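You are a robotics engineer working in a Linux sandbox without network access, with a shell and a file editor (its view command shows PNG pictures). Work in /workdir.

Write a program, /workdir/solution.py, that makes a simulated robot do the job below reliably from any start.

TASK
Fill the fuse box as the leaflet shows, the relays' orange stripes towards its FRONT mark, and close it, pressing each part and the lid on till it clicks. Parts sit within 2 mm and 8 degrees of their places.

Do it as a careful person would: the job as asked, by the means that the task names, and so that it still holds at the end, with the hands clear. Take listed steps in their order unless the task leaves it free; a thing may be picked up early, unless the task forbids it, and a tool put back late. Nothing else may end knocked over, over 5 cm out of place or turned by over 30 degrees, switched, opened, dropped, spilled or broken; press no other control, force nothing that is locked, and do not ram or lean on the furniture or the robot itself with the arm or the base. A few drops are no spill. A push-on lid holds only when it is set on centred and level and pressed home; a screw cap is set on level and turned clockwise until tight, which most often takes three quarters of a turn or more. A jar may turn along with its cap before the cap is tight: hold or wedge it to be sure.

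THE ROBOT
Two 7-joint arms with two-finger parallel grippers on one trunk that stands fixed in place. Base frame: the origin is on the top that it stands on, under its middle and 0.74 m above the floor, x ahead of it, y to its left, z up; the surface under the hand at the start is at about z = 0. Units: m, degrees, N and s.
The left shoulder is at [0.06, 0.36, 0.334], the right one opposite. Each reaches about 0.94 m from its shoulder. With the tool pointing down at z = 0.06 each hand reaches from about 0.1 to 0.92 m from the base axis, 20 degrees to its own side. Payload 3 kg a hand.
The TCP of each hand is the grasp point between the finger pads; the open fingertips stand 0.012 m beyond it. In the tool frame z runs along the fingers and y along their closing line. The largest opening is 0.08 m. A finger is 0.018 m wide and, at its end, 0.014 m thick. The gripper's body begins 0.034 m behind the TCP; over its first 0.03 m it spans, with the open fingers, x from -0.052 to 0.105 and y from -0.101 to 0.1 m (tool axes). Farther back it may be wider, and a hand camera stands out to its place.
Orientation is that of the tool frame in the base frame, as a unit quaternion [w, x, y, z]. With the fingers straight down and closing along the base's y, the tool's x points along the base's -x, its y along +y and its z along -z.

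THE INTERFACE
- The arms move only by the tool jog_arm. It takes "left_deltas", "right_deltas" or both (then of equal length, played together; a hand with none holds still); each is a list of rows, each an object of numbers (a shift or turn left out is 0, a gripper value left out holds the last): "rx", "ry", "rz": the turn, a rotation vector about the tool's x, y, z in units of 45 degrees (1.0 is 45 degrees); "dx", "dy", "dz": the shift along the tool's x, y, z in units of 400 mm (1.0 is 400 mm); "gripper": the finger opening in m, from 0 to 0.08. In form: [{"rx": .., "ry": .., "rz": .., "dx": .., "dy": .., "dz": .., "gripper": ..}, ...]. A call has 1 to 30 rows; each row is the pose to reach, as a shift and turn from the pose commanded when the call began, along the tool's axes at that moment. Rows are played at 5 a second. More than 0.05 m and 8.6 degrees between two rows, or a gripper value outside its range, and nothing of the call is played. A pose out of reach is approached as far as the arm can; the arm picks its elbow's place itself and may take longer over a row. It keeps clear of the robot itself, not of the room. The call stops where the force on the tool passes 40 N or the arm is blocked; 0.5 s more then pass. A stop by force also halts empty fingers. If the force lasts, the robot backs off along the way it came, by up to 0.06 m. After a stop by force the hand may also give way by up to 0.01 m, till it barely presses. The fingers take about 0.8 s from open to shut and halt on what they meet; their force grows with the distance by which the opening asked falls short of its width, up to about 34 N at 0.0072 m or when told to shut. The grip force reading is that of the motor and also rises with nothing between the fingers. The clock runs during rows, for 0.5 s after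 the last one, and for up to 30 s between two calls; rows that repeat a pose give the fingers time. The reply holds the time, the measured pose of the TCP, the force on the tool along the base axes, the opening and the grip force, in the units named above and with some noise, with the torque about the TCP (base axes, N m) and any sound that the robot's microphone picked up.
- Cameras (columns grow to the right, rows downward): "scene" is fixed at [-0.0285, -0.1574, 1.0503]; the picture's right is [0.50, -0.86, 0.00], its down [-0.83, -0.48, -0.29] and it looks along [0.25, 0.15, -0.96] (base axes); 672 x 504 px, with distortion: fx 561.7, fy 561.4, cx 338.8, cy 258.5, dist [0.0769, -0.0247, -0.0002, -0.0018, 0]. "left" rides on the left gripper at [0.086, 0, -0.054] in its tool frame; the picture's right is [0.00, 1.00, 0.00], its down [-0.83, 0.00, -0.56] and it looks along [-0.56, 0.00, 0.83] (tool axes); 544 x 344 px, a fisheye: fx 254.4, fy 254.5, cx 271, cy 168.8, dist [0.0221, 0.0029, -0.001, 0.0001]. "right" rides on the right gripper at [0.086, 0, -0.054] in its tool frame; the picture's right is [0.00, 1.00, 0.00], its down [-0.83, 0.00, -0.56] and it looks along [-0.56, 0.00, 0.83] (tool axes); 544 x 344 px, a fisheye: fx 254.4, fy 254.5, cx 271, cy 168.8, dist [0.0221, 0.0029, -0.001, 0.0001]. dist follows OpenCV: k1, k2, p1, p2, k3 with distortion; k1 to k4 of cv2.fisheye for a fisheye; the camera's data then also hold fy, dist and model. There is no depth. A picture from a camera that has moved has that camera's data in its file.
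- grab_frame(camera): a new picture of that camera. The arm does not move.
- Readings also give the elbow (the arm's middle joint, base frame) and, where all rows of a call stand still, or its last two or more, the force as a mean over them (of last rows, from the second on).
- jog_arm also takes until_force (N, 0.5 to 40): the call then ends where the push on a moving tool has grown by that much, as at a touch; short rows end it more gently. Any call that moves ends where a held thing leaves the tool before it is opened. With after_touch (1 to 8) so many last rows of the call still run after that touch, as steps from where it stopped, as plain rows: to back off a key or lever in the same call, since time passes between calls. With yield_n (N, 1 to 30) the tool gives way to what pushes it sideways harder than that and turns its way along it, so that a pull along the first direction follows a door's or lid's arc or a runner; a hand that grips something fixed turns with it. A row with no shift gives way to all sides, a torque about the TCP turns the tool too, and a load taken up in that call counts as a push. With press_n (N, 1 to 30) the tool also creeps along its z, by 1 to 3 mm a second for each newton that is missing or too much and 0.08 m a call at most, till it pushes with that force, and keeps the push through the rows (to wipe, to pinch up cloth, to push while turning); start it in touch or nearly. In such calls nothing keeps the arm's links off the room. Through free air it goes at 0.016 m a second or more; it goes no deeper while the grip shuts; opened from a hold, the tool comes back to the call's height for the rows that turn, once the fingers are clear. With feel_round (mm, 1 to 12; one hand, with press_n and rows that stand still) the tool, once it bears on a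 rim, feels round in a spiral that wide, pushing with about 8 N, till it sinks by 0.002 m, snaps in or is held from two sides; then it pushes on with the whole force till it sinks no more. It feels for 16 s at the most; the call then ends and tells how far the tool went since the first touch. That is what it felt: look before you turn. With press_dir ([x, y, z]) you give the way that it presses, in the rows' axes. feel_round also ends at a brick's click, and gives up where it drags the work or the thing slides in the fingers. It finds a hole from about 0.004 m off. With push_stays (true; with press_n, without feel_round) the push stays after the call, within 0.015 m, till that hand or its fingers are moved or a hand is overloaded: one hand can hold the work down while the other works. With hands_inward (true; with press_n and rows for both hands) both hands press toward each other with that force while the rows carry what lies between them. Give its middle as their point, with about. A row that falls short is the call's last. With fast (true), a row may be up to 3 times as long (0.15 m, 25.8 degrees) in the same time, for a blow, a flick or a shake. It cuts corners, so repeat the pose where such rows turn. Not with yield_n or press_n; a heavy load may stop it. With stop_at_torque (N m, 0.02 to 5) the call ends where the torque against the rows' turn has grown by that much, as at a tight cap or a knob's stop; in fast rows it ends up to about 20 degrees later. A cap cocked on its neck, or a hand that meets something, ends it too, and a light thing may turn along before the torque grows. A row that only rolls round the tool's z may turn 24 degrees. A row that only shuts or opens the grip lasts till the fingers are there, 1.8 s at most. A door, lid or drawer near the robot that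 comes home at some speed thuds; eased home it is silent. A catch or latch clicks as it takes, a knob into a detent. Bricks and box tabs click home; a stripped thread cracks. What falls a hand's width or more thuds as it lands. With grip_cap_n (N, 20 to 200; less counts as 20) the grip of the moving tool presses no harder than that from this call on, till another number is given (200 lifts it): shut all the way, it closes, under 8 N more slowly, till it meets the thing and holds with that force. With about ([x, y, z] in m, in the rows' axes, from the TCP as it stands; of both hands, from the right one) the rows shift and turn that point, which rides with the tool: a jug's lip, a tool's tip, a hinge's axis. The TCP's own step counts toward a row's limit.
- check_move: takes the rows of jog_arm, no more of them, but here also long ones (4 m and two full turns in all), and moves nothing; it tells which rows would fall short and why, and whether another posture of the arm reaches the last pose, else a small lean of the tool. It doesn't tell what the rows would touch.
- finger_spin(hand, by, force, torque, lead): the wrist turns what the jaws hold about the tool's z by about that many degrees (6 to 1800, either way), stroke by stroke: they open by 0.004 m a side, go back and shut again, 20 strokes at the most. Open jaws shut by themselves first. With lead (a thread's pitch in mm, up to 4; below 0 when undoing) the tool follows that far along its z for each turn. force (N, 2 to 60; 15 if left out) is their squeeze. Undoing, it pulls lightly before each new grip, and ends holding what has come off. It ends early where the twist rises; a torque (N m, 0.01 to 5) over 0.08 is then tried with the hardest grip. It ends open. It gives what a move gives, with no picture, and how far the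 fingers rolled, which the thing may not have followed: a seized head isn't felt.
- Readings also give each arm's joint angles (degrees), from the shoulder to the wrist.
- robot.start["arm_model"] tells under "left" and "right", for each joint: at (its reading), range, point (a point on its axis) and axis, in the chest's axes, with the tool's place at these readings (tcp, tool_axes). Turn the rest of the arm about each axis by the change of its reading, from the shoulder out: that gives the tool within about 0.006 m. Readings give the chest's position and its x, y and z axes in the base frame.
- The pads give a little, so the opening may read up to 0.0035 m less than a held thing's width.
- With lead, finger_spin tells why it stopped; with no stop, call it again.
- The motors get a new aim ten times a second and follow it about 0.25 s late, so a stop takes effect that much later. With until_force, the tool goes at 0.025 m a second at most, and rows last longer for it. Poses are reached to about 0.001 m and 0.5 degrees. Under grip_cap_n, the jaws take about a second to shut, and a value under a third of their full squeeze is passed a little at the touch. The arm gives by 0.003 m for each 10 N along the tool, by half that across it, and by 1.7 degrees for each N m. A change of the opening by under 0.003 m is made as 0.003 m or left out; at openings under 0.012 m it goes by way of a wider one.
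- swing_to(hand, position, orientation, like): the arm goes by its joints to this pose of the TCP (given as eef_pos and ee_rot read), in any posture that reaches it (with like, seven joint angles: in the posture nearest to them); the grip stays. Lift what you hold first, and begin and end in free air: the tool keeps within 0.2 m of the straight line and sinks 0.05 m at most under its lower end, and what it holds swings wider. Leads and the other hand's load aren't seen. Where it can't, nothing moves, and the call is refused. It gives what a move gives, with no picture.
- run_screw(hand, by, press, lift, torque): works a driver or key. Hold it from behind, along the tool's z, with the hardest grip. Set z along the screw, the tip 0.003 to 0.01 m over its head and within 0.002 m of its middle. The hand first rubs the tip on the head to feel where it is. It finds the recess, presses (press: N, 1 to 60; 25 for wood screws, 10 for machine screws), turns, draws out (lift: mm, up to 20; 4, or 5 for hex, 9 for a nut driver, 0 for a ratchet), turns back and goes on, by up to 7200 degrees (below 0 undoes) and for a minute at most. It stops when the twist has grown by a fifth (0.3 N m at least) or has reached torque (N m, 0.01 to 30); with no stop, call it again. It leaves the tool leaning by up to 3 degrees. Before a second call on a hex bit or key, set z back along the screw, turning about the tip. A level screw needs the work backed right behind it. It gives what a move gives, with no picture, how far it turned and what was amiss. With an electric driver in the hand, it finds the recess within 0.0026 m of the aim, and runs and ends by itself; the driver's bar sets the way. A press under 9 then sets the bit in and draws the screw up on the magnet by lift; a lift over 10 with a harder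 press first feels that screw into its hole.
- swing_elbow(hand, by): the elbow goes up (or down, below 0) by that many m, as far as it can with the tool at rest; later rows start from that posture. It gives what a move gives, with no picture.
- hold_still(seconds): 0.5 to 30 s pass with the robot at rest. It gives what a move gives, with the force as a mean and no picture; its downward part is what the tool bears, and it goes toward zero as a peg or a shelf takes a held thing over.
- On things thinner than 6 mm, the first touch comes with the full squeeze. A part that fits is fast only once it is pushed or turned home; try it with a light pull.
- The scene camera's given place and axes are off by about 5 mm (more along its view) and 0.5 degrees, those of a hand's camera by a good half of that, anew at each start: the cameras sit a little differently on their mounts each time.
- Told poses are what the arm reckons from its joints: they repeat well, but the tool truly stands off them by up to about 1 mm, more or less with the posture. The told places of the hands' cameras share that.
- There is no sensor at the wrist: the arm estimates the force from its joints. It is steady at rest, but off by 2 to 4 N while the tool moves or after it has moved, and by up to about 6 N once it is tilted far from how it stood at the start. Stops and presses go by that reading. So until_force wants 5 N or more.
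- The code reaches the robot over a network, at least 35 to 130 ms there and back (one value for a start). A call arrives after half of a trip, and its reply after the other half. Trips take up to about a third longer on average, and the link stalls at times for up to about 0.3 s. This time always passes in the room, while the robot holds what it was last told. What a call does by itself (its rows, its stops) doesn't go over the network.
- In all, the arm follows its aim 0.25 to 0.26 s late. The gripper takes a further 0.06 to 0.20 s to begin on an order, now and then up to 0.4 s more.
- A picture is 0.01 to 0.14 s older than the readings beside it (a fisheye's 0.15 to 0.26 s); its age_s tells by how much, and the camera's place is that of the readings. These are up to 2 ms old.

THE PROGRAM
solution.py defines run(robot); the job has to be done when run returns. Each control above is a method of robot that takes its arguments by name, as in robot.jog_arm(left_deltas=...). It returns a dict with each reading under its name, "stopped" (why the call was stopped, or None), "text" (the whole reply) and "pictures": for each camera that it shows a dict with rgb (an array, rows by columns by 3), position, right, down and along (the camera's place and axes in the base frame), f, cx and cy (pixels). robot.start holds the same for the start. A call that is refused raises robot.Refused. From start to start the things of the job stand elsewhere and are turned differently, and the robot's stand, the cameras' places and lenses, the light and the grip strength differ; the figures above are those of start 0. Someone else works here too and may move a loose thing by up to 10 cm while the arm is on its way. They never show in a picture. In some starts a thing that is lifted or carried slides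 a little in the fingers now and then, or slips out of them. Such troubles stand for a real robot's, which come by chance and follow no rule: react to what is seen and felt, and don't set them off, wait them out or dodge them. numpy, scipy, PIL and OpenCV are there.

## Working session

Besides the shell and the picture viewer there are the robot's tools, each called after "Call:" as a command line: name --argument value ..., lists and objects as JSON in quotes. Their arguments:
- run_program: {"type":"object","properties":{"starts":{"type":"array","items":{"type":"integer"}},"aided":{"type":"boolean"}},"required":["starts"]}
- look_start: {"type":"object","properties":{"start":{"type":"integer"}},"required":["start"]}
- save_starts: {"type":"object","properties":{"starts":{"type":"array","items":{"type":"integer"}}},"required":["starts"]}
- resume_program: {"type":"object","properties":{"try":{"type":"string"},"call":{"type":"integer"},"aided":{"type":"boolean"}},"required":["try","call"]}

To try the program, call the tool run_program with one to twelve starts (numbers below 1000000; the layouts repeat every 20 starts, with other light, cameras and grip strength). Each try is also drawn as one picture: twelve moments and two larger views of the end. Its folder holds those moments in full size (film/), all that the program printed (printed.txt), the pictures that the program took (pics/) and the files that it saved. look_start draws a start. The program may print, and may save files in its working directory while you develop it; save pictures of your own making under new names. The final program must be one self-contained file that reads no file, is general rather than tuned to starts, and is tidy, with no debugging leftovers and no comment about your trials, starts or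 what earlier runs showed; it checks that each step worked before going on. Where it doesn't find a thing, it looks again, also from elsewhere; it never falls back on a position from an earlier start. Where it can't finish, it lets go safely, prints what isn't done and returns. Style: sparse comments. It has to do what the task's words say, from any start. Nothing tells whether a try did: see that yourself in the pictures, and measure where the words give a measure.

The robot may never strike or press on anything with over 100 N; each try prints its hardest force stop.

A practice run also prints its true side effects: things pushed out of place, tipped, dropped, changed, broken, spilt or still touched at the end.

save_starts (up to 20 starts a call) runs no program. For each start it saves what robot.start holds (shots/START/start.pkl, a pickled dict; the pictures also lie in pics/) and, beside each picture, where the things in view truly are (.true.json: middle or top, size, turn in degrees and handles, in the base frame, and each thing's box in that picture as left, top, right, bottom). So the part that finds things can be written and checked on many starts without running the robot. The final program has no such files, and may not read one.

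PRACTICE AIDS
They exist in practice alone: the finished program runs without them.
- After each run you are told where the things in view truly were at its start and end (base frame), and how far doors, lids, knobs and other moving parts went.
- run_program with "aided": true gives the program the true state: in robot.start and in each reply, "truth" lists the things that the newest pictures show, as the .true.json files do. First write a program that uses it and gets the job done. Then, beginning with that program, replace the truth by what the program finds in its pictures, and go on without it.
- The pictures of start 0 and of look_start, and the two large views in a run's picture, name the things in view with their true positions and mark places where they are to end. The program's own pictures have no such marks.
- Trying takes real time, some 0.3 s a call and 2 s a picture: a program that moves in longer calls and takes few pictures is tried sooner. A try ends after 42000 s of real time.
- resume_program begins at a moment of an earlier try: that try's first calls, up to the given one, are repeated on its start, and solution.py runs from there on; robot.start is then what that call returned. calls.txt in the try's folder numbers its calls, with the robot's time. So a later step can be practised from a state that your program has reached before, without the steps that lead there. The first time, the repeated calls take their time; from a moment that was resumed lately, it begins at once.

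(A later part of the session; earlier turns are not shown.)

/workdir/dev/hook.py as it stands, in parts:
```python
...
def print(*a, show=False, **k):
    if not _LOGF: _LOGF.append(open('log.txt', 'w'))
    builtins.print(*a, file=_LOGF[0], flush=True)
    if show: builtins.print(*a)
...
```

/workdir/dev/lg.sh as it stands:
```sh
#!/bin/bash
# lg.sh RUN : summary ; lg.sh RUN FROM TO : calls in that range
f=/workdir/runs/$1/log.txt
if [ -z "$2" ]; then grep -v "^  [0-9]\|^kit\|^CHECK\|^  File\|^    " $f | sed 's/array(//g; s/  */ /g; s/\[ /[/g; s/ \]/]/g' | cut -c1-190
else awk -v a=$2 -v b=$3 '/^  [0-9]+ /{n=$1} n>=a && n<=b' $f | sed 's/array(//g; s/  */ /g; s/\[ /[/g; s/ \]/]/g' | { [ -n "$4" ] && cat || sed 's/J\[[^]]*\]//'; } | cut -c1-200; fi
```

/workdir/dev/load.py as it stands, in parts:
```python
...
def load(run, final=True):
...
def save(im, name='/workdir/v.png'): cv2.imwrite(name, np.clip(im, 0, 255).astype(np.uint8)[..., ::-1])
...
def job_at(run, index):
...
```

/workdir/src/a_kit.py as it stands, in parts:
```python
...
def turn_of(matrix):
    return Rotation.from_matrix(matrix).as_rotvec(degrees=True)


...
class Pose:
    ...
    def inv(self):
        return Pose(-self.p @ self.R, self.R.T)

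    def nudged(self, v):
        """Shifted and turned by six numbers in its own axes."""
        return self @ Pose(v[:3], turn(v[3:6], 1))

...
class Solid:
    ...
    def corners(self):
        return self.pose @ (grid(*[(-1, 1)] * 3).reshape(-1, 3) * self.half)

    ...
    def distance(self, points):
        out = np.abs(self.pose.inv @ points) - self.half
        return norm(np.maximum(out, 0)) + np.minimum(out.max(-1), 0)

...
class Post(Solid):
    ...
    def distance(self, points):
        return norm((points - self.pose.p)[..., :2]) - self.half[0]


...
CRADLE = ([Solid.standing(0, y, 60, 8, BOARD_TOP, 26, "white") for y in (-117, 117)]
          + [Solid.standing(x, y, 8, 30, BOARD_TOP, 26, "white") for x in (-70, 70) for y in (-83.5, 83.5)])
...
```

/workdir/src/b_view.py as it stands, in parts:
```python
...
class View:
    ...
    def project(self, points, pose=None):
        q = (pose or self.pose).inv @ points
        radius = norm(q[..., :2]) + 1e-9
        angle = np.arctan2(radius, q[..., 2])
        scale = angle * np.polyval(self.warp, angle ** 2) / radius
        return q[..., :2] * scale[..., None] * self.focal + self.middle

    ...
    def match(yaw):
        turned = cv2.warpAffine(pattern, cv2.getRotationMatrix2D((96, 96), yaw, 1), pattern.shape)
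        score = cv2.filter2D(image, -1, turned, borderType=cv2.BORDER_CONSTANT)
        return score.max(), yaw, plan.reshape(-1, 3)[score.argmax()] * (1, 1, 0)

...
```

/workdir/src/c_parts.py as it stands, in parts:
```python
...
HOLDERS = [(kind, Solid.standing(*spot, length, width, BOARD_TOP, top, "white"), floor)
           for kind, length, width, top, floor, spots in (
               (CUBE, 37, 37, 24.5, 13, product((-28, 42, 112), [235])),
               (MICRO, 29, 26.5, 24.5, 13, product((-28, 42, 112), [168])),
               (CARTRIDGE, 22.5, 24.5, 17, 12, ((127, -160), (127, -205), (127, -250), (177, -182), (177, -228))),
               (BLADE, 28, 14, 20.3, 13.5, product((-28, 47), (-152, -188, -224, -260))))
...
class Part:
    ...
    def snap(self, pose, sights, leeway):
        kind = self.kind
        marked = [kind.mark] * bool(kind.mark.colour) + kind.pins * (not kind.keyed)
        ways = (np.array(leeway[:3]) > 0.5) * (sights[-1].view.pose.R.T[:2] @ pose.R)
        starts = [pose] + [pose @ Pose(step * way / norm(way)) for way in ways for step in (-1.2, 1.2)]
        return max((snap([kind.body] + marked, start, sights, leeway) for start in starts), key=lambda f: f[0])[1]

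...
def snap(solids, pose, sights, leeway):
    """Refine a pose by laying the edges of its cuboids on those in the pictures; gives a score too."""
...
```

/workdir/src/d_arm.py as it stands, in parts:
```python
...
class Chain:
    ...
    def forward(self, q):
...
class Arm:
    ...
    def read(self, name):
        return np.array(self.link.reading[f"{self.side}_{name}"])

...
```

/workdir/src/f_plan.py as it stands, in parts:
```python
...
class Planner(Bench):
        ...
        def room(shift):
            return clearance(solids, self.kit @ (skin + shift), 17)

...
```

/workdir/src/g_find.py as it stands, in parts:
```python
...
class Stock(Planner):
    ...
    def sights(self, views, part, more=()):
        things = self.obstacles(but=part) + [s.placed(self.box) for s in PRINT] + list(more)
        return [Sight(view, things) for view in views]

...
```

Call:
run_program --starts '[338,336,329]' --aided true

```text
start 338: the program ran to its end; ended at 3315 s after 1660 calls; force stops 3, the hardest at 61 N; side effects: none; picture: runs/032_start338/film.png
truly, at the start (base frame, m): black cube relay middle [0.347, 0.325, 0.031], turned -90.0 degrees; grey cube relay middle [0.417, 0.325, 0.031], turned -90.0 degrees; black cube relay middle [0.277, 0.325, 0.031], turned -90.0 degrees; blue micro relay middle [0.417, 0.258, 0.031], turned -90.0 degrees; white micro relay middle [0.277, 0.258, 0.031], turned -90.0 degrees; blue micro relay middle [0.347, 0.258, 0.031], turned -90.0 degrees; green cartridge fuse middle [0.482, -0.092, 0.023], turned -90.0 degrees; pink cartridge fuse middle [0.432, -0.07, 0.023], turned -90.0 degrees; yellow cartridge fuse middle [0.482, -0.138, 0.023], turned -90.0 degrees; blue cartridge fuse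 middle [0.432, -0.16, 0.023], turned -90.0 degrees; red cartridge fuse middle [0.432, -0.115, 0.023], turned -90.0 degrees; red blade fuse middle [0.352, -0.098, 0.023], turned -90.0 degrees; blue blade fuse middle [0.277, -0.134, 0.023], turned -90.0 degrees; orange blade fuse middle [0.368, -0.197, 0.009], turned -150.0 degrees; red blade fuse middle [0.277, -0.17, 0.023], turned -90.0 degrees; green blade fuse middle [0.352, -0.062, 0.023], turned -90.0 degrees
truly, at the end (base frame, m): black cube relay middle [0.358, 0.143, 0.045], turned -86.0 degrees; grey cube relay middle [0.361, 0.099, 0.045], turned -86.0 degrees; black cube relay middle [0.364, 0.055, 0.045], turned -86.0 degrees; blue micro relay middle [0.37, -0.036, 0.045], turned -86.0 degrees; white micro relay middle [0.368, -0.009, 0.045], turned -86.0 degrees; blue micro relay middle [0.367, 0.019, 0.045], turned -86.0 degrees; green cartridge fuse middle [0.317, 0.141, 0.052], turned -86.0 degrees; pink cartridge fuse middle [0.32, 0.098, 0.052], turned -86.0 degrees; yellow cartridge fuse middle [0.323, 0.054, 0.052], turned -86.0 degrees; blue cartridge fuse middle [0.326, 0.011, 0.052], turned -86.0 degrees; red cartridge fuse middle [0.329, -0.032, 0.052], turned -86.0 degrees; red blade fuse middle [0.279, 0.146, 0.049], turned 94.0 degrees; blue blade fuse middle [0.31, -0.171, 0.023], turned -86.0 degrees; orange blade fuse middle [0.376, -0.228, 0.009], turned -155.0 degrees; yellow blade fuse middle [0.34, -0.1, 0.015], turned -170.0 degrees; red blade fuse middle [0.313, -0.207, 0.023], turned -86.0 degrees
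SETBACK the left hand was stopped on its way
SETBACK the left hand fell short
SETBACK the black cube relay is not where it was seen
SETBACK the grey cube relay is not where it was seen
SETBACK the black cube relay is not where it was seen
SETBACK the blue micro relay is not where it was seen
SETBACK the white micro relay is not where it was seen
SETBACK the blue micro relay is not where it was seen
SETBACK the blue cartridge fuse is not where it was seen
SETBACK no free way for the right hand
SETBACK a part slipped out of the fingers
SETBACK the red blade fuse is not where it was seen
SETBACK no free way for the right hand
SETBACK the blue blade fuse is not where it was seen
SETBACK no free way for the right hand
SETBACK the blue blade fuse did not click home
SETBACK the orange blade fuse is not where it was seen
SETBACK the fingers met something beside the orange blade fuse
SETBACK the fingers met something beside the orange blade fuse
SETBACK the fingers met something beside the orange blade fuse
SETBACK the fingers met something beside the orange blade fuse
SETBACK the fingers met something beside the orange blade fuse
SETBACK the fingers met something beside the orange blade fuse
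SETBACK the fingers met something beside the orange blade fuse
SETBACK the fingers met something beside the orange blade fuse
SETBACK the fingers met something beside the orange blade fuse
Stopped: the orange blade fuse could not be fitted (the fingers met something beside the orange blade fuse). Not fitted: orange blade fuse, yellow blade fuse, red blade fuse, green blade fuse, brown blade fuse, blue blade fuse, black lid
real 3617 cpu 564 views 276

start 336: the program ran to its end; ended at 1862 s after 1022 calls; force stops 0; side effects: none; picture: runs/032_start336/film.png
truly, at the start (base frame, m): black cube relay middle [0.347, 0.275, 0.031], turned -90.0 degrees; grey cube relay middle [0.417, 0.275, 0.031], turned -90.0 degrees; black cube relay middle [0.277, 0.275, 0.031], turned -90.0 degrees; blue micro relay middle [0.405, 0.234, 0.02], turned -14.0 degrees; white micro relay middle [0.277, 0.208, 0.031], turned -90.0 degrees; blue micro relay middle [0.347, 0.208, 0.031], turned -90.0 degrees; green cartridge fuse middle [0.482, -0.142, 0.023], turned -90.0 degrees; pink cartridge fuse middle [0.432, -0.12, 0.023], turned -90.0 degrees; yellow cartridge fuse middle [0.482, -0.188, 0.023], turned -90.0 degrees; blue cartridge fuse middle [0.432, -0.21, 0.023], turned -90.0 degrees; red cartridge fuse middle [0.432, -0.165, 0.023], turned -90.0 degrees; red blade fuse middle [0.352, -0.148, 0.023], turned -90.0 degrees; blue blade fuse middle [0.292, -0.168, 0.015], turned -112.0 degrees; orange blade fuse middle [0.352, -0.22, 0.023], turned -90.0 degrees; yellow blade fuse middle [0.277, -0.112, 0.023], turned -90.0 degrees; red blade fuse middle [0.304, -0.222, 0.015], turned 3.0 degrees
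truly, at the end (base frame, m): black cube relay middle [0.348, 0.038, 0.045], turned -90.0 degrees; grey cube relay middle [0.348, 0.082, 0.045], turned -90.0 degrees; black cube relay middle [0.348, 0.126, 0.045], turned -90.0 degrees; blue micro relay middle [0.348, -0.054, 0.045], turned -90.0 degrees; white micro relay middle [0.348, -0.026, 0.045], turned -90.0 degrees; blue micro relay middle [0.348, 0.002, 0.045], turned -90.0 degrees; green cartridge fuse middle [0.307, 0.126, 0.052], turned -90.0 degrees; pink cartridge fuse middle [0.307, 0.083, 0.052], turned -90.0 degrees; yellow cartridge fuse middle [0.307, 0.04, 0.052], turned -90.0 degrees; blue cartridge fuse middle [0.307, -0.003, 0.052], turned -90.0 degrees; red cartridge fuse middle [0.307, -0.047, 0.052], turned -91.0 degrees; red blade fuse middle [0.269, 0.134, 0.049], turned -90.0 degrees; blue blade fuse middle [0.269, -0.055, 0.049], turned 90.0 degrees; orange blade fuse middle [0.269, 0.08, 0.049], turned -90.0 degrees; yellow blade fuse middle [0.269, 0.053, 0.049], turned -90.0 degrees; red blade fuse middle [0.269, 0.026, 0.049], turned -90.0 degrees
SETBACK the right hand was stopped on its way
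SETBACK the fingers met something beside the blue blade fuse
real 2462 cpu 264 views 129

start 329: the program ran to its end; ended at 1235 s after 715 calls; force stops 2, the hardest at 54 N; side effects: none; picture: runs/032_start329/film.png
truly, at the start (base frame, m): black cube relay middle [0.297, 0.225, 0.031], turned -90.0 degrees; grey cube relay middle [0.367, 0.225, 0.031], turned -90.0 degrees; black cube relay middle [0.227, 0.225, 0.031], turned -90.0 degrees; blue micro relay middle [0.367, 0.158, 0.031], turned -90.0 degrees; white micro relay middle [0.227, 0.158, 0.031], turned -90.0 degrees; blue micro relay middle [0.297, 0.158, 0.031], turned -90.0 degrees; green cartridge fuse middle [0.432, -0.192, 0.023], turned -90.0 degrees; pink cartridge fuse middle [0.382, -0.17, 0.023], turned -90.0 degrees; yellow cartridge fuse middle [0.432, -0.238, 0.023], turned -90.0 degrees; blue cartridge fuse middle [0.382, -0.26, 0.023], turned -90.0 degrees; red cartridge fuse middle [0.382, -0.215, 0.023], turned -90.0 degrees; red blade fuse middle [0.302, -0.198, 0.023], turned -90.0 degrees; blue blade fuse middle [0.227, -0.234, 0.023], turned -90.0 degrees; orange blade fuse middle [0.332, -0.294, 0.009], turned -93.0 degrees; yellow blade fuse middle [0.227, -0.162, 0.023], turned -90.0 degrees; red blade fuse middle [0.227, -0.27, 0.023], turned -90.0 degrees
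truly, at the end (base frame, m): black cube relay middle [0.298, -0.013, 0.045], turned -90.0 degrees; grey cube relay middle [0.298, 0.031, 0.045], turned -90.0 degrees; black cube relay middle [0.298, 0.075, 0.045], turned -90.0 degrees; blue micro relay middle [0.298, -0.104, 0.045], turned -90.0 degrees; white micro relay middle [0.298, -0.077, 0.045], turned -90.0 degrees; blue micro relay middle [0.298, -0.048, 0.045], turned -90.0 degrees; green cartridge fuse middle [0.257, 0.076, 0.052], turned -90.0 degrees; pink cartridge fuse middle [0.257, 0.033, 0.052], turned -90.0 degrees; yellow cartridge fuse middle [0.257, -0.011, 0.052], turned -90.0 degrees; blue cartridge fuse middle [0.257, -0.054, 0.052], turned -91.0 degrees; red cartridge fuse middle [0.257, -0.097, 0.052], turned -90.0 degrees; red blade fuse middle [0.22, 0.084, 0.049], turned -90.0 degrees; blue blade fuse middle [0.22, -0.105, 0.049], turned -90.0 degrees; orange blade fuse middle [0.219, 0.03, 0.049], turned 90.0 degrees; yellow blade fuse middle [0.219, 0.003, 0.049], turned -90.0 degrees; red blade fuse middle [0.22, -0.024, 0.049], turned -90.0 degrees
real 1958 cpu 81 views 84
```

```bash
cd /workdir && python dev/brief.py 032_start338 | head -24 | cut -c1-170; python dev/brief.py 032_start336 | cut -c1-150 | grep -v "fit .* [0-9.]* q[0-9.]* L[0-9]* s[-0-9.]* o[0-9.]* p[-0-9.*]* f[-0-9.]* t[-0-9.]*\* e[-0-9.]* HOME"; python dev/brief.py 032_start329 | cut -c1-150 | grep -v "fit .* [0-9.]* q[0-9.]* L[0-9]* s[-0-9.]* o[0-9.]* p[-0-9.*]* f[-0-9.]* t[-0-9.]*\* e[-0-9.]* HOME"; grep -n "stopped" runs/032_start338/log.txt | grep -v "changed by as much" | cut -c1-260 | sed 's/  */ /g'; grep -n "stopped" runs/032_start336/log.txt | grep -v "changed by as much" | cut -c1-260| sed 's/  */ /g'
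```

```text
032_start338 find[567] ( ([ 62.89, -287.26, 0. ]), ([-0., 0., -1.]), ([-0.51, 0.86, -0. ]))  find[2242] ( ([ -17. , -123.21, 14.5 ]), ([-0.25, 0.97, -0. ]), ([ 0.97, 0.25
92 159s yello blade drag left 0.0 q0.83 q0.85 find[1989] ( ([ 7.54, -137.11, 14.5 ]), ([-0.23, 0.97, -0. ]), ([ 0.97, 0.23, - 
126 246s yello blade drag left 0.0 q0.33 q-0.94 find[2045] ( ([ 7.51, -137.03, 14.5 ]), ([-0.24, 0.97, -0. ]), ([ 0.97, 0.24, - 
160 328s yello blade drag left 0.0 q0.29 
   !173 the left hand was stopped on its way q-0.11 find[1927] ( ([ -8.79, -126.51, 14.5 ]), ([-0.19, 0.98, -0. ]), ([0.98, 0.19, 0 
197 412s yello blade drag left 0.0 q0.77 q0.86 find[2040] ( ([ 2.37, -151.03, 14.5 ]), ([-0.22, 0.98, -0. ]), ([ 0.98, 0.22, - 
227 480s yello blade aside left 5.9 q0.91 
   !241 the left hand fell short q-0.93 find[2069] ( ([ -6.41, -129.72, 14.5 ]), ([-0.17, 0.99, -0. ]), ([ 0.99, 0.17,  
268 568s yello blade drag left 0.0 q0.82 q0.85 find[1999] ( ([ 3.89, -150.71, 14.5 ]), ([-0.18, 0.98, -0. ]), ([0.98, 0.18, 0. 
297 638s black cube fit right 0.9 q0.72 
   !303 the black cube relay is not where it was seen q0.75 find[7435, 1055, 6764] ( ([ 39.45, 229.72, 48. ]), ([-0., 0., 1.]), ([ 1., -0., 
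324 693s black cube fit right 0.9 q0.87 L18 s-1.2 o6.2 p2.9 f4.3 t0.0* e0.0 HOME 
351 738s grey cube fit right 0.9 q0.33 
   !356 the grey cube relay is not where it was seen q0.89 find[1027, 1021, 1697] ( ([109.1 , 230.44, 49. ]), ([-0., -0., 1.]), ([1. , 0.0 
376 782s grey cube fit left 0.9 q0.58 L24 s-0.2 o10.1 p4.5 f4.6 t-0.2* e-0.2 HOME 
403 829s black cube fit right 0.9 q0.70 
   !413 the black cube relay is not where it was seen q0.79 find[7324] ( ([-30.41, 229.78, 48. ]), ([-0., -0., 1.]), ([ 1., -0., -0.]))  
432 887s black cube fit right 1.4 q0.85 L27 s-0.4 o6.1 p2.4 f4.0 t0.3* e0.3 HOME 
459 932s blue micro fit right 0.9 q0.79 
   !464 the blue micro relay is not where it was seen q0.77 find[4348, 801] ( ([ 39.71, 163.07, 49. ]), ([0., 0., 1.]), ([ 1. , -0.01, -0.  
485 975s blue micro fit left 1.4 q0.82 L27 s-0.4 o10.2 p4.1 f4.2 t-0.2* e-0.2 HOME 
512 1021s white micro fit right 0.9 q0.39 
   !521 the white micro relay is not where it was seen q0.63 find[1748, 494] ( ([-30.36, 161.91, 48. ]), ([-0., -0., 1.]), ([ 1. , 0.04, -0. 
539 1077s white micro fit right 1.4 q0.83 L24 s-1.3 o7.1 p2.8 f4.0 t0.2* e0.2 HOME 
032_start336 find[5266] ( ([ 81.75, 197.46, 19.5 ]), ([-0.98, 0.19, 0. ]), ([0.19, 0.98, 0.  find[2368] ( ([ -10.83, -261.93, 14.5 ]), ([-1. , -0.02, 
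91 149s green blade drag left 0.0 q0.81 q0.79 
124 235s green blade drag left 0.0 q0.82 q0.77 
156 304s blue blade drag left 0.0 q0.91 q0.86 
293 568s white micro fit right 0.9 q0.59 L24 s0.1 o10.5 o6.3 p3.6 f3.6 t0.0* e0.0 HOME 
319 610s blue micro aside left 3.4 q0.92 
340 679s blue micro pass left 1.7 q0.72 q0.61 RG-1.5 q0.77 L19 s1.8 o9.4 p9.3 f2.8 t-0.3* e-0.3 HOME 
535 993s red blade fit right 1.1 
   !541 the right hand was stopped on its way q0.70 
560 1040s red blade fit right 1.1 q0.60 L22 s0.3 o6.4 p6.1 f5.7 t2.5 t2.4 t2.3 t0.2* e0.2 HOME 
661 1213s yello blade fit left 1.0 q0.68 L22 s0.6 o6.0 p5.8 f2.8 t2.0 t0.0* e0.0 HOME 
691 1262s red blade pass left 3.6 q0.83 q0.29 RG-0.5 q0.58 L21 s0.3 o6.2 p5.9 f2.5 t2.0 t0.0* e0.0 HOME 
750 1370s green blade aside left 5.3 q0.80 
776 1427s green blade pass right 3.6 q0.76 q0.37 RG-0.7 q0.53 L21 s-0.4 o6.4 p4.5 f4.5 t0.1* e0.1 HOME 
860 1573s blue blade aside left 5.7 q0.85 
   !875 the fingers met something beside the blue blade fuse q0.86 
902 1653s blue blade aside left 5.9 q0.92 
921 1695s blue blade pass right 3.6 q0.78 q0.42 RG0.0 q0.59 L18 s-0.9 o6.6 p4.2 f4.3 t2.4 t0.5* e0.5 HOME 
real 2462 cpu 264 views 129
032_start329 find[827] ( ([ 74.88, -284.31, 0. ]), ([ 0., 0., -1.]), ([ 1. , -0.06, 0. ]))  
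444 763s orang blade pass left 2.8 q0.41 q0.64 RG2.1 q-0.29 L25 s2.3 o8.9 o8.2 o8.8 o8.8 o8.7 o4.5 p3.8 f5.8 t0.4* e0.4 HOME 
573 992s green blade fit left 1.0 q0.61 L14 s0.5 o6.3 p6.1 f3.4 t3.2 t0.0* e0.0 HOME 
604 1042s brown blade fit left 1.0 q0.63 L14 s0.1 o6.1 p5.9 f5.6 t5.1 t2.5 t2.2 t2.2 t0.4* e0.4 HOME 
641 1110s blue blade fit left 1.0 q0.65 L14 s0.2 o6.2 p4.0 f3.7 t2.5 t2.3 t0.5* e0.5 HOME 
672 1160s black lid fit left 0.8 q0.94 L23 s1.7 o-0.1 p-0.4 f1.4 t1.4* t1.4* t1.4* t1.4* t1.4* e1.4 HOME 
real 1958 cpu 81 views 84
119: 141 293s l jog16 p[315. -73.6 32.9] r[ 0. 0. -59.6] F[1 0 2] w0.0 J[ 46 28 11 134 -16 19 11] stopped in row 16 (left hand): the force on the tool passed its limit at 40 N (the readings are from after the 
150: 173 367s l jog2 p[315. -51.9 36.7] r[ 0.2 0.2 -60. ] F[0 1 1] w0.0 J[ 40 26 15 138 -21 19 14] stopped in row 2 (left hand): the force on the tool passed its limit at 61 N (the readings are from after the 
151:SETBACK the left hand was stopped on its way
1336: 1225 2421s r jog6 p[279.5 120.4 72.8] r[ 0.3 -0.5 4.1] F[-1 0 3] w0.0 J[ 65 23 0 132 -1 25 62] stopped in row 3 (right hand): the force on the tool passed its limit at 40 N (the readings are from after the 
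615: 541 1004s r jog30 p[ 423.3 -260.4 266.8] r[-0.8 -0.6 86.8] F[ 2 -1 0] w12.9 J[ 51 -31 -36 154 -23 53 -54] stopped in row 16 (right hand): the arm was blocked (forearm on something outside); the commanded pose is now 
616:SETBACK the right hand was stopped on its way
617: 542 1006s r jog5 p[ 422.1 -258.8 272. ] r[-0.9 -0.3 87. ] F[ 1 -1 -1] w12.9 J[ 47 -30 -32 154 -20 54 -56] stopped in row 3 (right hand): the arm was blocked (forearm on something outside); the commanded pose is now t 
```

```bash
cd /workdir && dev/lg.sh 032_start338 99 108 | cut -c1-150; echo ...; dev/lg.sh 032_start338 133 143 | cut -c1-150; echo ...; dev/lg.sh 032_start338 168 180 | cut -c1-150; echo ...; dev/lg.sh 032_start338 234 250 | cut -c1-150
```

```text
 99 204s l jog22 p[292.5 -97.8 87.9] r[0.1 0.1 -90.] F[0 1 2] w0.0  
 100 206s l jog2 p[292.7 -97.6 84.5] r[0.1 0.1 -89.9] F[0 0 2] w0.0  
 101 view 22
 102 208s l jog6 p[293.1 -42.9 84.5] r[0.1 -0.1 -90.] F[2 0 2] w0.0  
 103 209s l jog2 p[292.4 -42.2 61.4] r[0.1 -0.1 -90.] F[1 1 1] w0.0  
 104 view 23
measure yellow blade fuse flat q0.83 rough [0.5 -0.5 -0.] [-0. -0. -0.4] fine [0.2 -0.1 -0.] [0. 0. 0.]
 105 211s l jog2 p[292.7 -42.9 35.] r[0.1 -0.1 -90.] F[1 0 2] w0.0  
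 106 213s l jog7 p[293.5 -43.3 29.3] r[0.1 -0.1 -90.] F[0 0 2] w0.0  stopped in row 7 (left hand): the force on the tool changed by as much as was ask
 107 218s l jog21 p[318.7 -57. 29.5] r[0.1 0.4 -90.3] F[-6 7 6] w0.0  
 108 219s l jog2 p[321.7 -59.5 49.4] r[0.1 -0.1 -90.] F[1 1 2] w0.0  
...
 133 282s l jog22 p[342.5 -102.1 88.8] r[-0.1 -0.2 -60.1] F[0 1 2] w0.0  
 134 282s l jog2 p[343. -101.9 85.5] r[-0.1 -0.2 -60.1] F[0 1 2] w0.0  
 135 view 28
 136 285s l jog6 p[315.6 -53.5 85.2] r[-0.1 -0.2 -60.1] F[1 0 2] w0.0  
 137 286s l jog2 p[315.2 -53.7 61.9] r[-0.1 -0.2 -60.1] F[0 0 2] w0.0  
 138 view 29
measure yellow blade fuse flat q0.33 rough [-0.4 -0.2 -0.] [-0. -0. 1.6] fine [-0.2 0.4 -0.] [0. 0. 0.1]
 139 288s l jog2 p[315.1 -53.5 36.5] r[0. -0.1 -60.1] F[0 2 5] w0.0  
 140 289s l jog7 p[315. -53.4 36.6] r[0. -0.1 -60.] F[-1 2 5] w0.0  stopped in row 3 (left hand): the force on the tool changed by as much as was aske
 141 293s l jog16 p[315. -73.6 32.9] r[0. 0. -59.6] F[1 0 2] w0.0  stopped in row 16 (left hand): the force on the tool passed its limit at 40 N (the 
 142 294s l jog2 p[314.8 -73.6 52.4] r[0. -0.1 -59.7] F[1 1 1] w0.0  
 143 295s l jog2 p[315.3 -75.7 50.8] r[0. 0. -59.6] F[0 0 2] w0.0  
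CHECK 4 search yellow blade fuse call 143
...
 168 362s l jog2 p[343.6 -100.1 85.2] r[0. -0.1 -59.6] F[1 0 1] w0.0  
 169 view 34
 170 364s l jog6 p[315.7 -52.1 85.] r[0. -0.1 -59.6] F[0 -1 2] w0.0  
 171 365s l jog2 p[314.7 -52.4 61.2] r[0.1 0.1 -60.1] F[0 1 2] w0.0  
 172 view 35
measure yellow blade fuse flat q0.29 rough [-0.4 -0.4 0.] [-0. 0. 1.3] fine [0.2 -0.6 0.] [-0. 0. -0.1]
 173 367s l jog2 p[315. -51.9 36.7] r[0.2 0.2 -60.] F[0 1 1] w0.0  stopped in row 2 (left hand): the force on the tool passed its limit at 61 N (the r
SETBACK the left hand was stopped on its way
 174 369s l jog5 p[315.5 -52.6 66.2] r[0.2 0.1 -60.] F[0 -1 2] w0.0  
 175 370s l jog2 p[315.5 -51.4 88.] r[0.2 0.1 -60.] F[1 0 2] w0.0  
 177 373s l jog10 p[394.4 94.7 210.5] r[5.1 -0.5 -37.2] F[-1 1 2] w0.0  
 178 375s l jog10 p[473.7 241.5 331.5] r[4.3 0.2 -15.8] F[1 0 1] w0.0  
 179 378s l jog9 p[537.2 359.1 428.4] r[0.2 0.2 -0.2] F[0 -1 2] w0.0  
...
 234 511s l jog21 p[381.3 -67. 89.2] r[0.2 -0.3 14.5] F[0 1 1] w27.2  
 235 512s l jog2 p[381.3 -66.4 85.1] r[0.2 -0.3 14.5] F[-1 0 2] w27.2  
 236 view 47
 237 514s l jog6 p[328.1 -80.6 84.9] r[0.2 -0.3 14.5] F[2 1 1] w27.2  
 238 515s l jog2 p[328.1 -80. 57.9] r[0.2 -0.3 14.5] F[0 0 2] w27.2  
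 239 view 48
measure yellow blade fuse flat q0.91 rough [0.2 0. 0.] [-0. -0. -0.2] fine [0.1 0.1 0.] [0. -0. 0.1]
 240 518s l jog2 p[329.1 -81.7 55.5] r[1.4 -0.5 14.8] F[-4 8 35] w28.8  
 241 518s l jog2 p[329.1 -81.7 55.4] r[1.5 -0.5 14.8] F[-4 8 36] w28.8  
SETBACK the left hand fell short
 242 520s l jog5 p[328.4 -80.2 71.7] r[0. -0.1 14.7] F[1 0 2] w27.2  
 243 521s l jog3 p[328.6 -82.4 85.] r[1.4 -0.6 14.7] F[0 0 2] w27.2  
 244 522s l jog2 p[328.8 -82.5 89.3] r[1.3 -0.6 14.7] F[0 0 2] w27.2  
 246 525s l jog11 p[402.7 75.5 211.1] r[4.7 -2.8 10.6] F[0 1 2] w27.2  
 247 528s l jog11 p[476.5 233.3 333.2] r[4.2 -0.9 5.5] F[-1 0 2] w27.2  
 248 530s l jog9 p[535. 358.9 430.4] r[0.2 0. -0.2] F[0 0 2] w27.2  
 250 536s r jog21 p[338. 80.9 178.5] r[0. 0.1 2.2] F[1 0 0] w79.9  
```

```bash
cd /workdir && for r in 031_start362 031_start320 032_start336 032_start338; do echo $r; awk '/^PLAN.*drag/{d=1} /^CHECK.*search/{d=0} d&&/^measure/{m=1;next} d&&m&&/jog/{print; n++; if(n==3){n=0;m=0}}' runs/$r/log.txt | sed 's/  */ /g; s/J\[[^]]*\]//; s/r\[[^]]*\]//' | cut -c1-62 | paste - - - | cut -c1-190; done; dev/lg.sh 032_start336 533 545 J | cut -c1-130
```

```text
031_start362
 126 274s l jog2 p[ 273.8 -133.4 34.8]  F[-1 0 4] w0.0  	 127 277s l jog7 p[ 274. -133.4 29.1]  F[ 0 -1 2] w0.0  stoppe	 128 280s l jog12 p[ 288.2 -134.2 29. ]  F[-3 0 9] w0.0  
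031_start320
 103 206s l jog2 p[ 328.8 -246.4 33.5]  F[-1 -1 -1] w0.0  	 104 208s l jog7 p[ 328.9 -246.7 28.5]  F[0 0 0] w0.0  stopped	 105 211s l jog12 p[ 342.3 -255.2 28.5]  F[-4 2 8] w0.0  
032_start336
 105 203s l jog2 p[357.3 -93.4 35. ]  F[2 1 3] w0.0  	 106 205s l jog7 p[357.6 -93.8 29.1]  F[0 1 2] w0.0  stopped i	 107 210s l jog21 p[390. -94.6 29.2]  F[-2 2 7] w0.0  
 136 273s l jog2 p[388.9 -94.7 34.7]  F[1 2 2] w0.0  	 137 275s l jog7 p[389.2 -94.5 29.1]  F[1 1 2] w0.0  stopped i	 138 278s l jog12 p[ 397.6 -107.5 29.1]  F[-2 3 8] w0.0  
 170 358s l jog2 p[ 300.8 -165.4 35.3]  F[-1 2 1] w0.0  	 171 360s l jog7 p[ 300.7 -165.5 29.2]  F[0 1 2] w0.0  stopped	 172 364s l jog16 p[ 324. -166.2 29.1]  F[-3 1 7] w0.0  
032_start338
 105 211s l jog2 p[292.7 -42.9 35. ]  F[1 0 2] w0.0  	 106 213s l jog7 p[293.5 -43.3 29.3]  F[0 0 2] w0.0  stopped i	 107 218s l jog21 p[318.7 -57. 29.5]  F[-6 7 6] w0.0  
 139 288s l jog2 p[315.1 -53.5 36.5]  F[0 2 5] w0.0  	 140 289s l jog7 p[315. -53.4 36.6]  F[-1 2 5] w0.0  stopped i	 141 293s l jog16 p[315. -73.6 32.9]  F[1 0 2] w0.0  stopped i
 173 367s l jog2 p[315. -51.9 36.7]  F[0 1 1] w0.0  stopped in	 174 369s l jog5 p[315.5 -52.6 66.2]  F[ 0 -1 2] w0.0  	 175 370s l jog2 p[315.5 -51.4 88. ]  F[1 0 2] w0.0  
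 206 440s l jog2 p[318. -53.5 35.7]  F[0 0 2] w0.0  	 207 442s l jog7 p[318. -53.4 29.5]  F[-1 0 2] w0.0  stopped i	 208 447s l jog21 p[331.4 -77.8 29.6]  F[-11 14 8] w0.0  
 277 599s l jog2 p[327.4 -74.9 35.2]  F[ 1 -2 2] w0.0  	 278 601s l jog7 p[327.3 -75. 29.6]  F[1 0 2] w0.0  stopped in	 279 606s l jog21 p[ 347.1 -102.2 29.5]  F[0 2 6] w0.0  
 533 990s l jog8 p[306.9 -46.2 76.3] r[-0.1 -0.1 -90.3] F[-1 3 8] w0.0 J[40 18 16 142 -13 22 -22] 
 534 992s l jog6 p[307.3 -46.6 74.6] r[-0.1 -0.5 -90.5] F[-3 5 28] w0.0 J[41 18 16 142 -14 21 -22] 
RESULT red cartridge fuse left f1.1 t-0.6* e-0.6 HOME
 535 993s l jog2 p[307. -46.1 88.] r[-0.1 -0.1 -90.4] F[0 2 0] w0.0 J[40 16 17 142 -12 23 -23] 
CHECK 32 advance red blade fuse call 535
PLAN red blade fuse fit right 1.1
 537 996s l jog10 p[388.5 98.8 209.7] r[4.1 -0.2 -57.4] F[-2 0 0] w0.0 J[29 -10 10 151 -3 40 -15] 
 538 998s l jog10 p[470.3 243.6 331.7] r[3.5 0.1 -24.7] F[-1 0 -1] w0.0 J[16 -21 1 140 -4 61 -6] 
 539 1001s l jog9 p[535.9 359. 428.8] r[0.1 0.1 0.] F[-2 0 -1] w0.0 J[8 -15 -6 121 -2 74 2] 
 541 1004s r jog30 p[423.3 -260.4 266.8] r[-0.8 -0.6 86.8] F[2 -1 0] w12.9 J[51 -31 -36 154 -23 53 -54] stopped in row 16 (right h
SETBACK the right hand was stopped on its way
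 542 1006s r jog5 p[422.1 -258.8 272.] r[-0.9 -0.3 87.] F[1 -1 -1] w12.9 J[47 -30 -32 154 -20 54 -56] stopped in row 3 (right hand
 543 1007s r swi0 p[422.2 -258.8 272.] r[-0.9 -0.3 87.] F[1 0 0] w12.9 J[39 -28 -23 154 -14 52 -60] 
 545 1012s r jog17 p[326. 40. 179.7] r[-0.2 -0.1 0.1] F[2 -2 0] w80.1 J[45 3 12 141 -1 37 57] 
```

```bash
cd /workdir && grep -l swing_to runs/*/calls.txt dev/*.py 2>/dev/null | head; cat > dev/x.py <<'E'
import re,glob,numpy as np
# elbow drift: how close the right elbow comes to the wall in all logged runs
exec(open('/workdir/dev/load.py').read())
for f in sorted(glob.glob('/workdir/runs/03*/log.txt')):
    run=f.split('/')[-2]; j=job_at(run,0); ch=j.arms[0].chain; wall=j.room[2]
    rows=[(int(m[1]),np.array(m[2].split(),float),l) for l in open(f) if (m:=re.match(r'  (\d+) \d+s r .* J\[([^]]*)\]',l))]
    q=np.radians([r[1] for r in rows]); P=ch.forward(q)[2]
    d=np.min([wall.distance(P[:,k]) for k in (2,3)],0); o=np.argsort(d)[:3]
    print(run, [(rows[i][0],int(wall.distance(P[i,2])),int(wall.distance(P[i,3])),rows[i][1][:3].astype(int).tolist()) for i in o])
E
python dev/x.py
```

```text
runs/007_start8/calls.txt
runs/012_start19/calls.txt
runs/013_start100/calls.txt
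runs/013_start101/calls.txt
runs/013_start103/calls.txt
runs/013_start104/calls.txt
runs/013_start105/calls.txt
runs/013_start106/calls.txt
runs/013_start107/calls.txt
runs/013_start108/calls.txt
030_start303 [(101, 195, 199, [41, -20, -36]), (100, 197, 203, [42, -19, -36]), (428, 225, 228, [26, -17, -23])]
030_start328 [(577, 198, 212, [24, -32, -10]), (583, 206, 237, [29, -23, -4]), (581, 215, 253, [31, -18, -2])]
030_start342 [(89, 67, 97, [66, -31, -38]), (90, 121, 151, [43, -26, -17]), (135, 159, 185, [26, -24, -5])]
031_start320 [(142, 203, 235, [31, -22, -6]), (94, 205, 235, [33, -20, -10]), (25, 210, 258, [26, -23, 12])]
031_start348 [(202, 192, 225, [40, -21, -14]), (201, 192, 225, [40, -21, -14]), (162, 195, 230, [40, -20, -13])]
031_start362 [(106, 121, 127, [39, -27, -32]), (459, 123, 151, [55, -20, -33]), (117, 135, 168, [35, -25, -8])]
032_start329 [(462, 138, 151, [44, -36, -28]), (518, 139, 156, [52, -31, -34]), (519, 155, 174, [47, -29, -29])]
032_start336 [(541, 88, 102, [51, -31, -36]), (542, 99, 113, [47, -30, -32]), (543, 121, 138, [39, -28, -23])]
032_start338 [(1253, 113, 117, [31, -18, -27]), (1279, 121, 124, [27, -17, -24]), (483, 121, 124, [27, -17, -24])]
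```

```bash
cd /workdir && grep -l swing_to runs/*/calls.txt | tr '\n' ' ' | sed 's/runs\///g; s/\/calls.txt//g'; echo; grep -h swing_to runs/013_start100/calls.txt | head -4 | cut -c1-260; grep -hi "refus\|swing" runs/01[2-9]*/printed.txt runs/01[2-9]*/log.txt 2>/dev/null | grep -v " swi0 " | cut -c1-220 | sort | uniq -c | sort -rn | head; grep -h " swi0 " runs/01[2-9]*/log.txt | grep stopped | sed 's/  */ /g' | cut -c1-230 | head -5
```

```text
007_start8 012_start19 013_start100 013_start101 013_start103 013_start104 013_start105 013_start106 013_start107 013_start108 013_start109 014_start102 014_start110 014_start111 014_start112 014_start113 014_start114 014_start115 014_start116 014_start117 014_start118 014_start119 015_start118 017_start104 017_start105 019_start105 020_start103 020_start104 020_start114 021_start114 023_start205 023_start209 
18 33.8 s swing_to
31 59.0 s swing_to
45 87.0 s swing_to
57 108.3 s swing_to
```

```bash
cd /workdir && for r in 023_start205 023_start209 021_start114 020_start103 020_start104 019_start105; do for n in $(grep swing_to runs/$r/calls.txt | cut -d' ' -f1 | head -3); do echo -n "$r: "; dev/lg.sh $r $((n-2)) $n J | grep -v "view\|CHECK\|PLAN\|measure" | cut -c1-105 | tr '\n' '|'; echo; done; done | cut -c1-330 | head -12; grep -h REFUSED runs/0[12]*/log.txt | cut -c1-200 | sort | uniq -c | head
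```

```text
023_start205:  53 77s l jog2 p[265.8 -225. 138.3] r[0.1 0.1 0.1] F[-1 -1 0] w79.4 J[66 27 5 112 -3 42 73] | 54 84s l swi0 p[265.6 -225.1 137.9] r[-0.1 -0.1 90.2] F[1 0 0] w79.4 J[56 28 15 112 -10 42 -192] |
023_start205:  83 130s r jog2 p[298.2 189.4 139.2] r[-0. -0. -90.2] F[0 0 0] w79.8 J[29 30 39 116 -27 43 -185] | 84 136s r swi0 p[297.6 190.4 138.6] r[-0.3 0. 0.3] F[1 0 0] w79.8 J[66 24 1 116 -1 40 67] |
023_start205:  459 670s r jog2 p[457.1 224.3 164.1] r[-0.4 0. 179.9] F[0 1 -1] w79.4 J[15 55 56 85 -49 66 -100] | 460 671s r jog2 p[455.1 226.2 162.9] r[-0.5 -0.4 -179.5] F[-1 1 0] w79.4 J[15 56 56 85 -48 66 -100] | 461 674s r swi0 p[429.3 -360.1 519.1] r[-0.1 -0.1 -0.1] F[0 1 0] w79.4 J[0 -33 0 123 0 90 0] |
023_start209:  54 79s l jog2 p[265.2 -224.6 138.] r[0.3 -0.1 -0.2] F[0 -2 0] w79.7 J[67 27 4 112 -3 42 72] | 55 86s l swi0 p[265. -224.7 138.4] r[0. 0.1 90.] F[0 -1 0] w79.7 J[56 28 15 112 -10 42 -192] |
023_start209:  73 110s l jog2 p[405.2 -215.6 138.7] r[0. 0. 179.9] F[1 -1 1] w79.7 J[62 34 -3 99 2 47 -123] | 74 113s l swi0 p[430. 360.4 520.1] r[0.1 -0.1 -0.1] F[1 -2 1] w79.7 J[1 -33 -1 123 0 90 0] |
023_start209:  86 129s r jog2 p[299.2 189.4 138.7] r[0.3 0.1 -90.3] F[0 0 0] w80.1 J[28 31 40 116 -29 43 -184] | 87 135s r swi0 p[298.1 189.9 137.9] r[0. 0.2 0.] F[-1 1 1] w80.1 J[66 24 0 116 0 40 66] |
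021_start114: 
021_start114: 
021_start114: 
020_start103:  27 57s l jog2 p[255.8 -9.1 137.9] r[-0.1 0. -0.2] F[-1 1 0] w80.0 J[24 0 38 153 0 27 62] | 28 58s l swi0 p[255.9 -9.6 164.8] r[0.2 -0.1 -45.1] F[-2 2 0] w80.0 J[61 -4 1 153 0 32 17] |
020_start103:  39 76s l jog2 p[265.1 -225.1 138.8] r[-0.2 -0.1 -0.1] F[0 0 -2] w80.0 J[92 29 -23 112 16 42 60] | 40 83s l swi0 p[265.2 -225.2 138.7] r[-0.3 -0.1 90.2] F[-1 2 0] w80.0 J[57 28 14 112 -10 42 -193] |
020_start103:  50 99s l jog2 p[405.9 -214.5 138.9] r[-0.1 0.2 -0.2] F[0 1 -2] w80.0 J[89 41 -36 98 29 51 42] | 51 103s l swi0 p[405.8 -214.9 139.] r[0.5 0.2 180.] F[-1 1 0] w80.0 J[56 34 3 99 -2 47 -120] |
      6   REFUSED a part slipped out of the fingers
      4   REFUSED swing_to was refused: it found no way there; nothing moved
```

```bash
cd /workdir && ls runs/023_start205 runs/032_start338 | head -30; grep -h -B3 -A2 "REFUSED swing" runs/0[12]*/log.txt | sed 's/  */ /g' | cut -c1-150 | head -24; grep -h " swi0 " runs/0[12]*/log.txt | grep -c .; grep -h " swi0 " runs/0[12]*/log.txt | grep "stop\|heard" | sed 's/  */ /g' | cut -c1-230 | head
```

```text
runs/023_start205:
calls.txt
film
film.png
log.pkl
log.txt
pics
printed.txt
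solution.py

runs/032_start338:
calls.txt
film
film.png
log.pkl
log.txt
pics
printed.txt
solution.py
CHECK 5 advance blue blade fuse call 191
PLAN blue blade fuse fit left 1.0
 192 392s l jog6 p[268.4 33.9 140.2] r[ 0.4 0. 179.8] F[ 1 0 -2] w0.0 J[ 8 -7 52 158 13 27 -132] 
 REFUSED swing_to was refused: it found no way there; nothing moved
SETBACK swing_to was refused: it found no way there; nothing moved
 194 394s l jog5 p[268.1 33.4 170.1] r[ 0.4 0. 179.8] F[ 1 2 -2] w0.0 J[ 13 -14 48 157 20 34 -137] 
--
 669 1010s l jog8 p[503.2 107.8 424.5] r[-60.8 -3.7 -66.7] F[ 1 -1 -1] w24.8 J[ 26 0 -16 113 51 95 -72] 
 671 1014s l jog17 p[429.1 360.3 519.4] r[-0.1 0. -0.3] F[0 1 0] w24.8 J[ 7 -33 -5 123 -3 90 2] 
CHECK 36 insert call 671
 REFUSED swing_to was refused: it found no way there; nothing moved
 REFUSED swing_to was refused: it found no way there; nothing moved
 REFUSED swing_to was refused: it found no way there; nothing moved
SETBACK no free way for the right hand
 678 1016s r jog5 p[465.4 -26.1 380.7] r[ 52.2 -59.8 144.3] F[ 0 3 -1] w3.8 J[ 44 -1 -22 120 56 82 -161] 
321
 682 1019s r swi0 p[454.4 210.3 287.5] r[ 97.7 -43.5 105.1] F[3 2 1] w3.8 J[ 31 40 8 88 79 91 -131] stopped (right hand): the arm was blocked (hand on something outside); the commanded pose is now the measured 
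```

```bash
cd /workdir && cat > dev/x.py <<'E'
exec(open('/workdir/dev/load.py').read())
for run in sys.argv[1:]:
    L, vs = load(run)
    lines = open('/workdir/runs/%s/log.txt' % run).read().split('\n')
    n=0
    for i,l in enumerate(lines):
        if not l.startswith('box '): continue
        n+=1
        if n>7: break
        ck=[x for x in lines[i:] if x.startswith('CHECK')][0].split()
        j=job_at(run,int(ck[1]))
        v=vs[int([x for x in lines[:i] if ' view ' in x][-1].split()[-1])]
        t=time.time(); S=j.sights([v],None); out=[]
        fix=CRADLE+[h for _,h,_ in HOLDERS]
        for start in (j.box, j.box.nudged([1.5,-1.5,0,0,0,0.5]), j.box.nudged([-1.5,1.5,0,0,0,-0.5])):
            sc,k=snap(fix,start,S,(2,2,0.02,0.02,0.02,1))
            d=j.box.inv@k; out.append('%.0f %s %.2f'%(sc,d.p[:2].round(1),turn_of(d.R)[2]))
        d=j.box.inv@j.kit
        print(run,v.index,'kit',d.p[:2].round(1),'%.2f'%turn_of(d.R)[2],'|',' | '.join(out),'%.1fs'%(time.time()-t))
im=v.rgb.copy()
for s in fix:
    cv2.polylines(im,[cv2.convexHull((v.project(k@s.corners())*16).astype(np.int32))],True,(255,0,255),1,cv2.LINE_AA,4)
save(cv2.resize(np.hstack([v.rgb,im]),None,fx=1.4,fy=1.4))
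E
python dev/x.py 032_start336 031_start320 030_start303 032_start338
```

```text
032_start336 77 kit [-0.5 -0.6] 0.04 | 305 [-0.7 -0.4] -0.04 | 296 [-0.8 -0.4] -0.02 | 305 [-0.7 -0.4] -0.04 0.7s
032_start336 113 kit [-0.4 -0.3] 0.22 | 322 [-0.4  0.3] 0.11 | 322 [-0.4  0.3] 0.11 | 322 [-0.4  0.3] 0.11 0.7s
031_start320 99 kit [-1.2 -0.4] 0.04 | 291 [-0.8 -0.1] -0.05 | 277 [-0.8 -0.1] -0.04 | 290 [-0.8 -0. ] -0.05 0.7s
031_start320 106 kit [-1.1 -0.4] 0.01 | 283 [-0.8 -0.1] -0.07 | 276 [-0.8 -0.2] -0.07 | 280 [-0.8 -0.1] -0.08 0.6s
031_start320 113 kit [-1.3 -0.4] 0.05 | 272 [-0.8  0.1] -0.08 | 262 [-0.8  0.1] -0.06 | 271 [-0.8  0.1] -0.08 0.6s
031_start320 120 kit [-1.3 -0.3] 0.04 | 279 [-0.8  0. ] -0.05 | 266 [-0.8  0. ] -0.03 | 279 [-0.8  0.1] -0.06 0.6s
031_start320 127 kit [-1.3 -0.2] 0.02 | 282 [-0.8  0. ] -0.08 | 248 [-0.7 -0.1] 0.04 | 280 [-0.8  0. ] -0.09 0.6s
031_start320 134 kit [-1.1 -0.2] 0.03 | 275 [-1.   0.1] -0.03 | 223 [-0.2 -0.2] 0.21 | 274 [-1.   0.1] -0.03 0.6s
031_start320 141 kit [-1.1 -0.6] 0.02 | 295 [-0.8 -0.2] -0.08 | 283 [-0.7 -0.2] -0.07 | 295 [-0.7 -0.2] -0.08 0.6s
030_start303 47 kit [-0.1 -0.4] 0.11 | 252 [-0.2 -0.3] 0.01 | 234 [-0.2 -0.4] 0.04 | 252 [-0.2 -0.2] 0.01 0.6s
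030_start303 88 kit [-1.1 -0.1] -0.44 | 250 [-0.4  0.7] -0.27 | 204 [0.5 0.3] 0.05 | 250 [-0.5  0.8] -0.26 0.6s
030_start303 95 kit [-1.2  0.3] -0.47 | 268 [-0.4  0.5] -0.30 | 229 [-0.2  0.2] -0.16 | 270 [-0.4  0.6] -0.30 0.6s
030_start303 122 kit [-1.3 -0.4] -0.22 | 257 [-0.4  0.4] -0.06 | 259 [-0.4  0.3] -0.05 | 256 [-0.4  0.4] -0.06 0.6s
032_start338 36 kit [0. 0.] 0.00 | 249 [-0.6  0.4] -0.11 | 176 [1.  0.1] 0.39 | 249 [-0.6  0.4] -0.12 0.6s
032_start338 49 kit [0. 0.] 0.00 | 264 [-0.7  0. ] -0.07 | 203 [-0.  -0.1] 0.16 | 263 [-0.7  0. ] -0.06 0.6s
032_start338 49 kit [0. 0.] 0.00 | 264 [-0.7  0. ] -0.07 | 203 [-0.  -0.1] 0.16 | 263 [-0.7  0. ] -0.06 0.6s
032_start338 62 kit [0.7 5.1] -0.21 | 217 [-0.7 -0. ] -0.08 | 145 [ 1.  -0.4] 0.41 | 219 [-0.7  0. ] -0.09 0.6s
032_start338 72 kit [0.6 5.4] -0.24 | 198 [-0.8 -0.3] -0.07 | 137 [ 1.  -0.8] 0.43 | 200 [-0.8  0. ] -0.09 0.6s
032_start338 82 kit [0.3 5.2] -0.25 | 218 [-0.9 -0.2] -0.08 | 152 [ 0.7 -0.5] 0.42 | 219 [-0.9 -0.2] -0.08 0.6s
032_start338 92 kit [0.8 5.2] -0.22 | 218 [-0.6 -0. ] -0.08 | 155 [ 0.7 -0.6] 0.38 | 220 [-0.6  0.1] -0.09 0.6s
```

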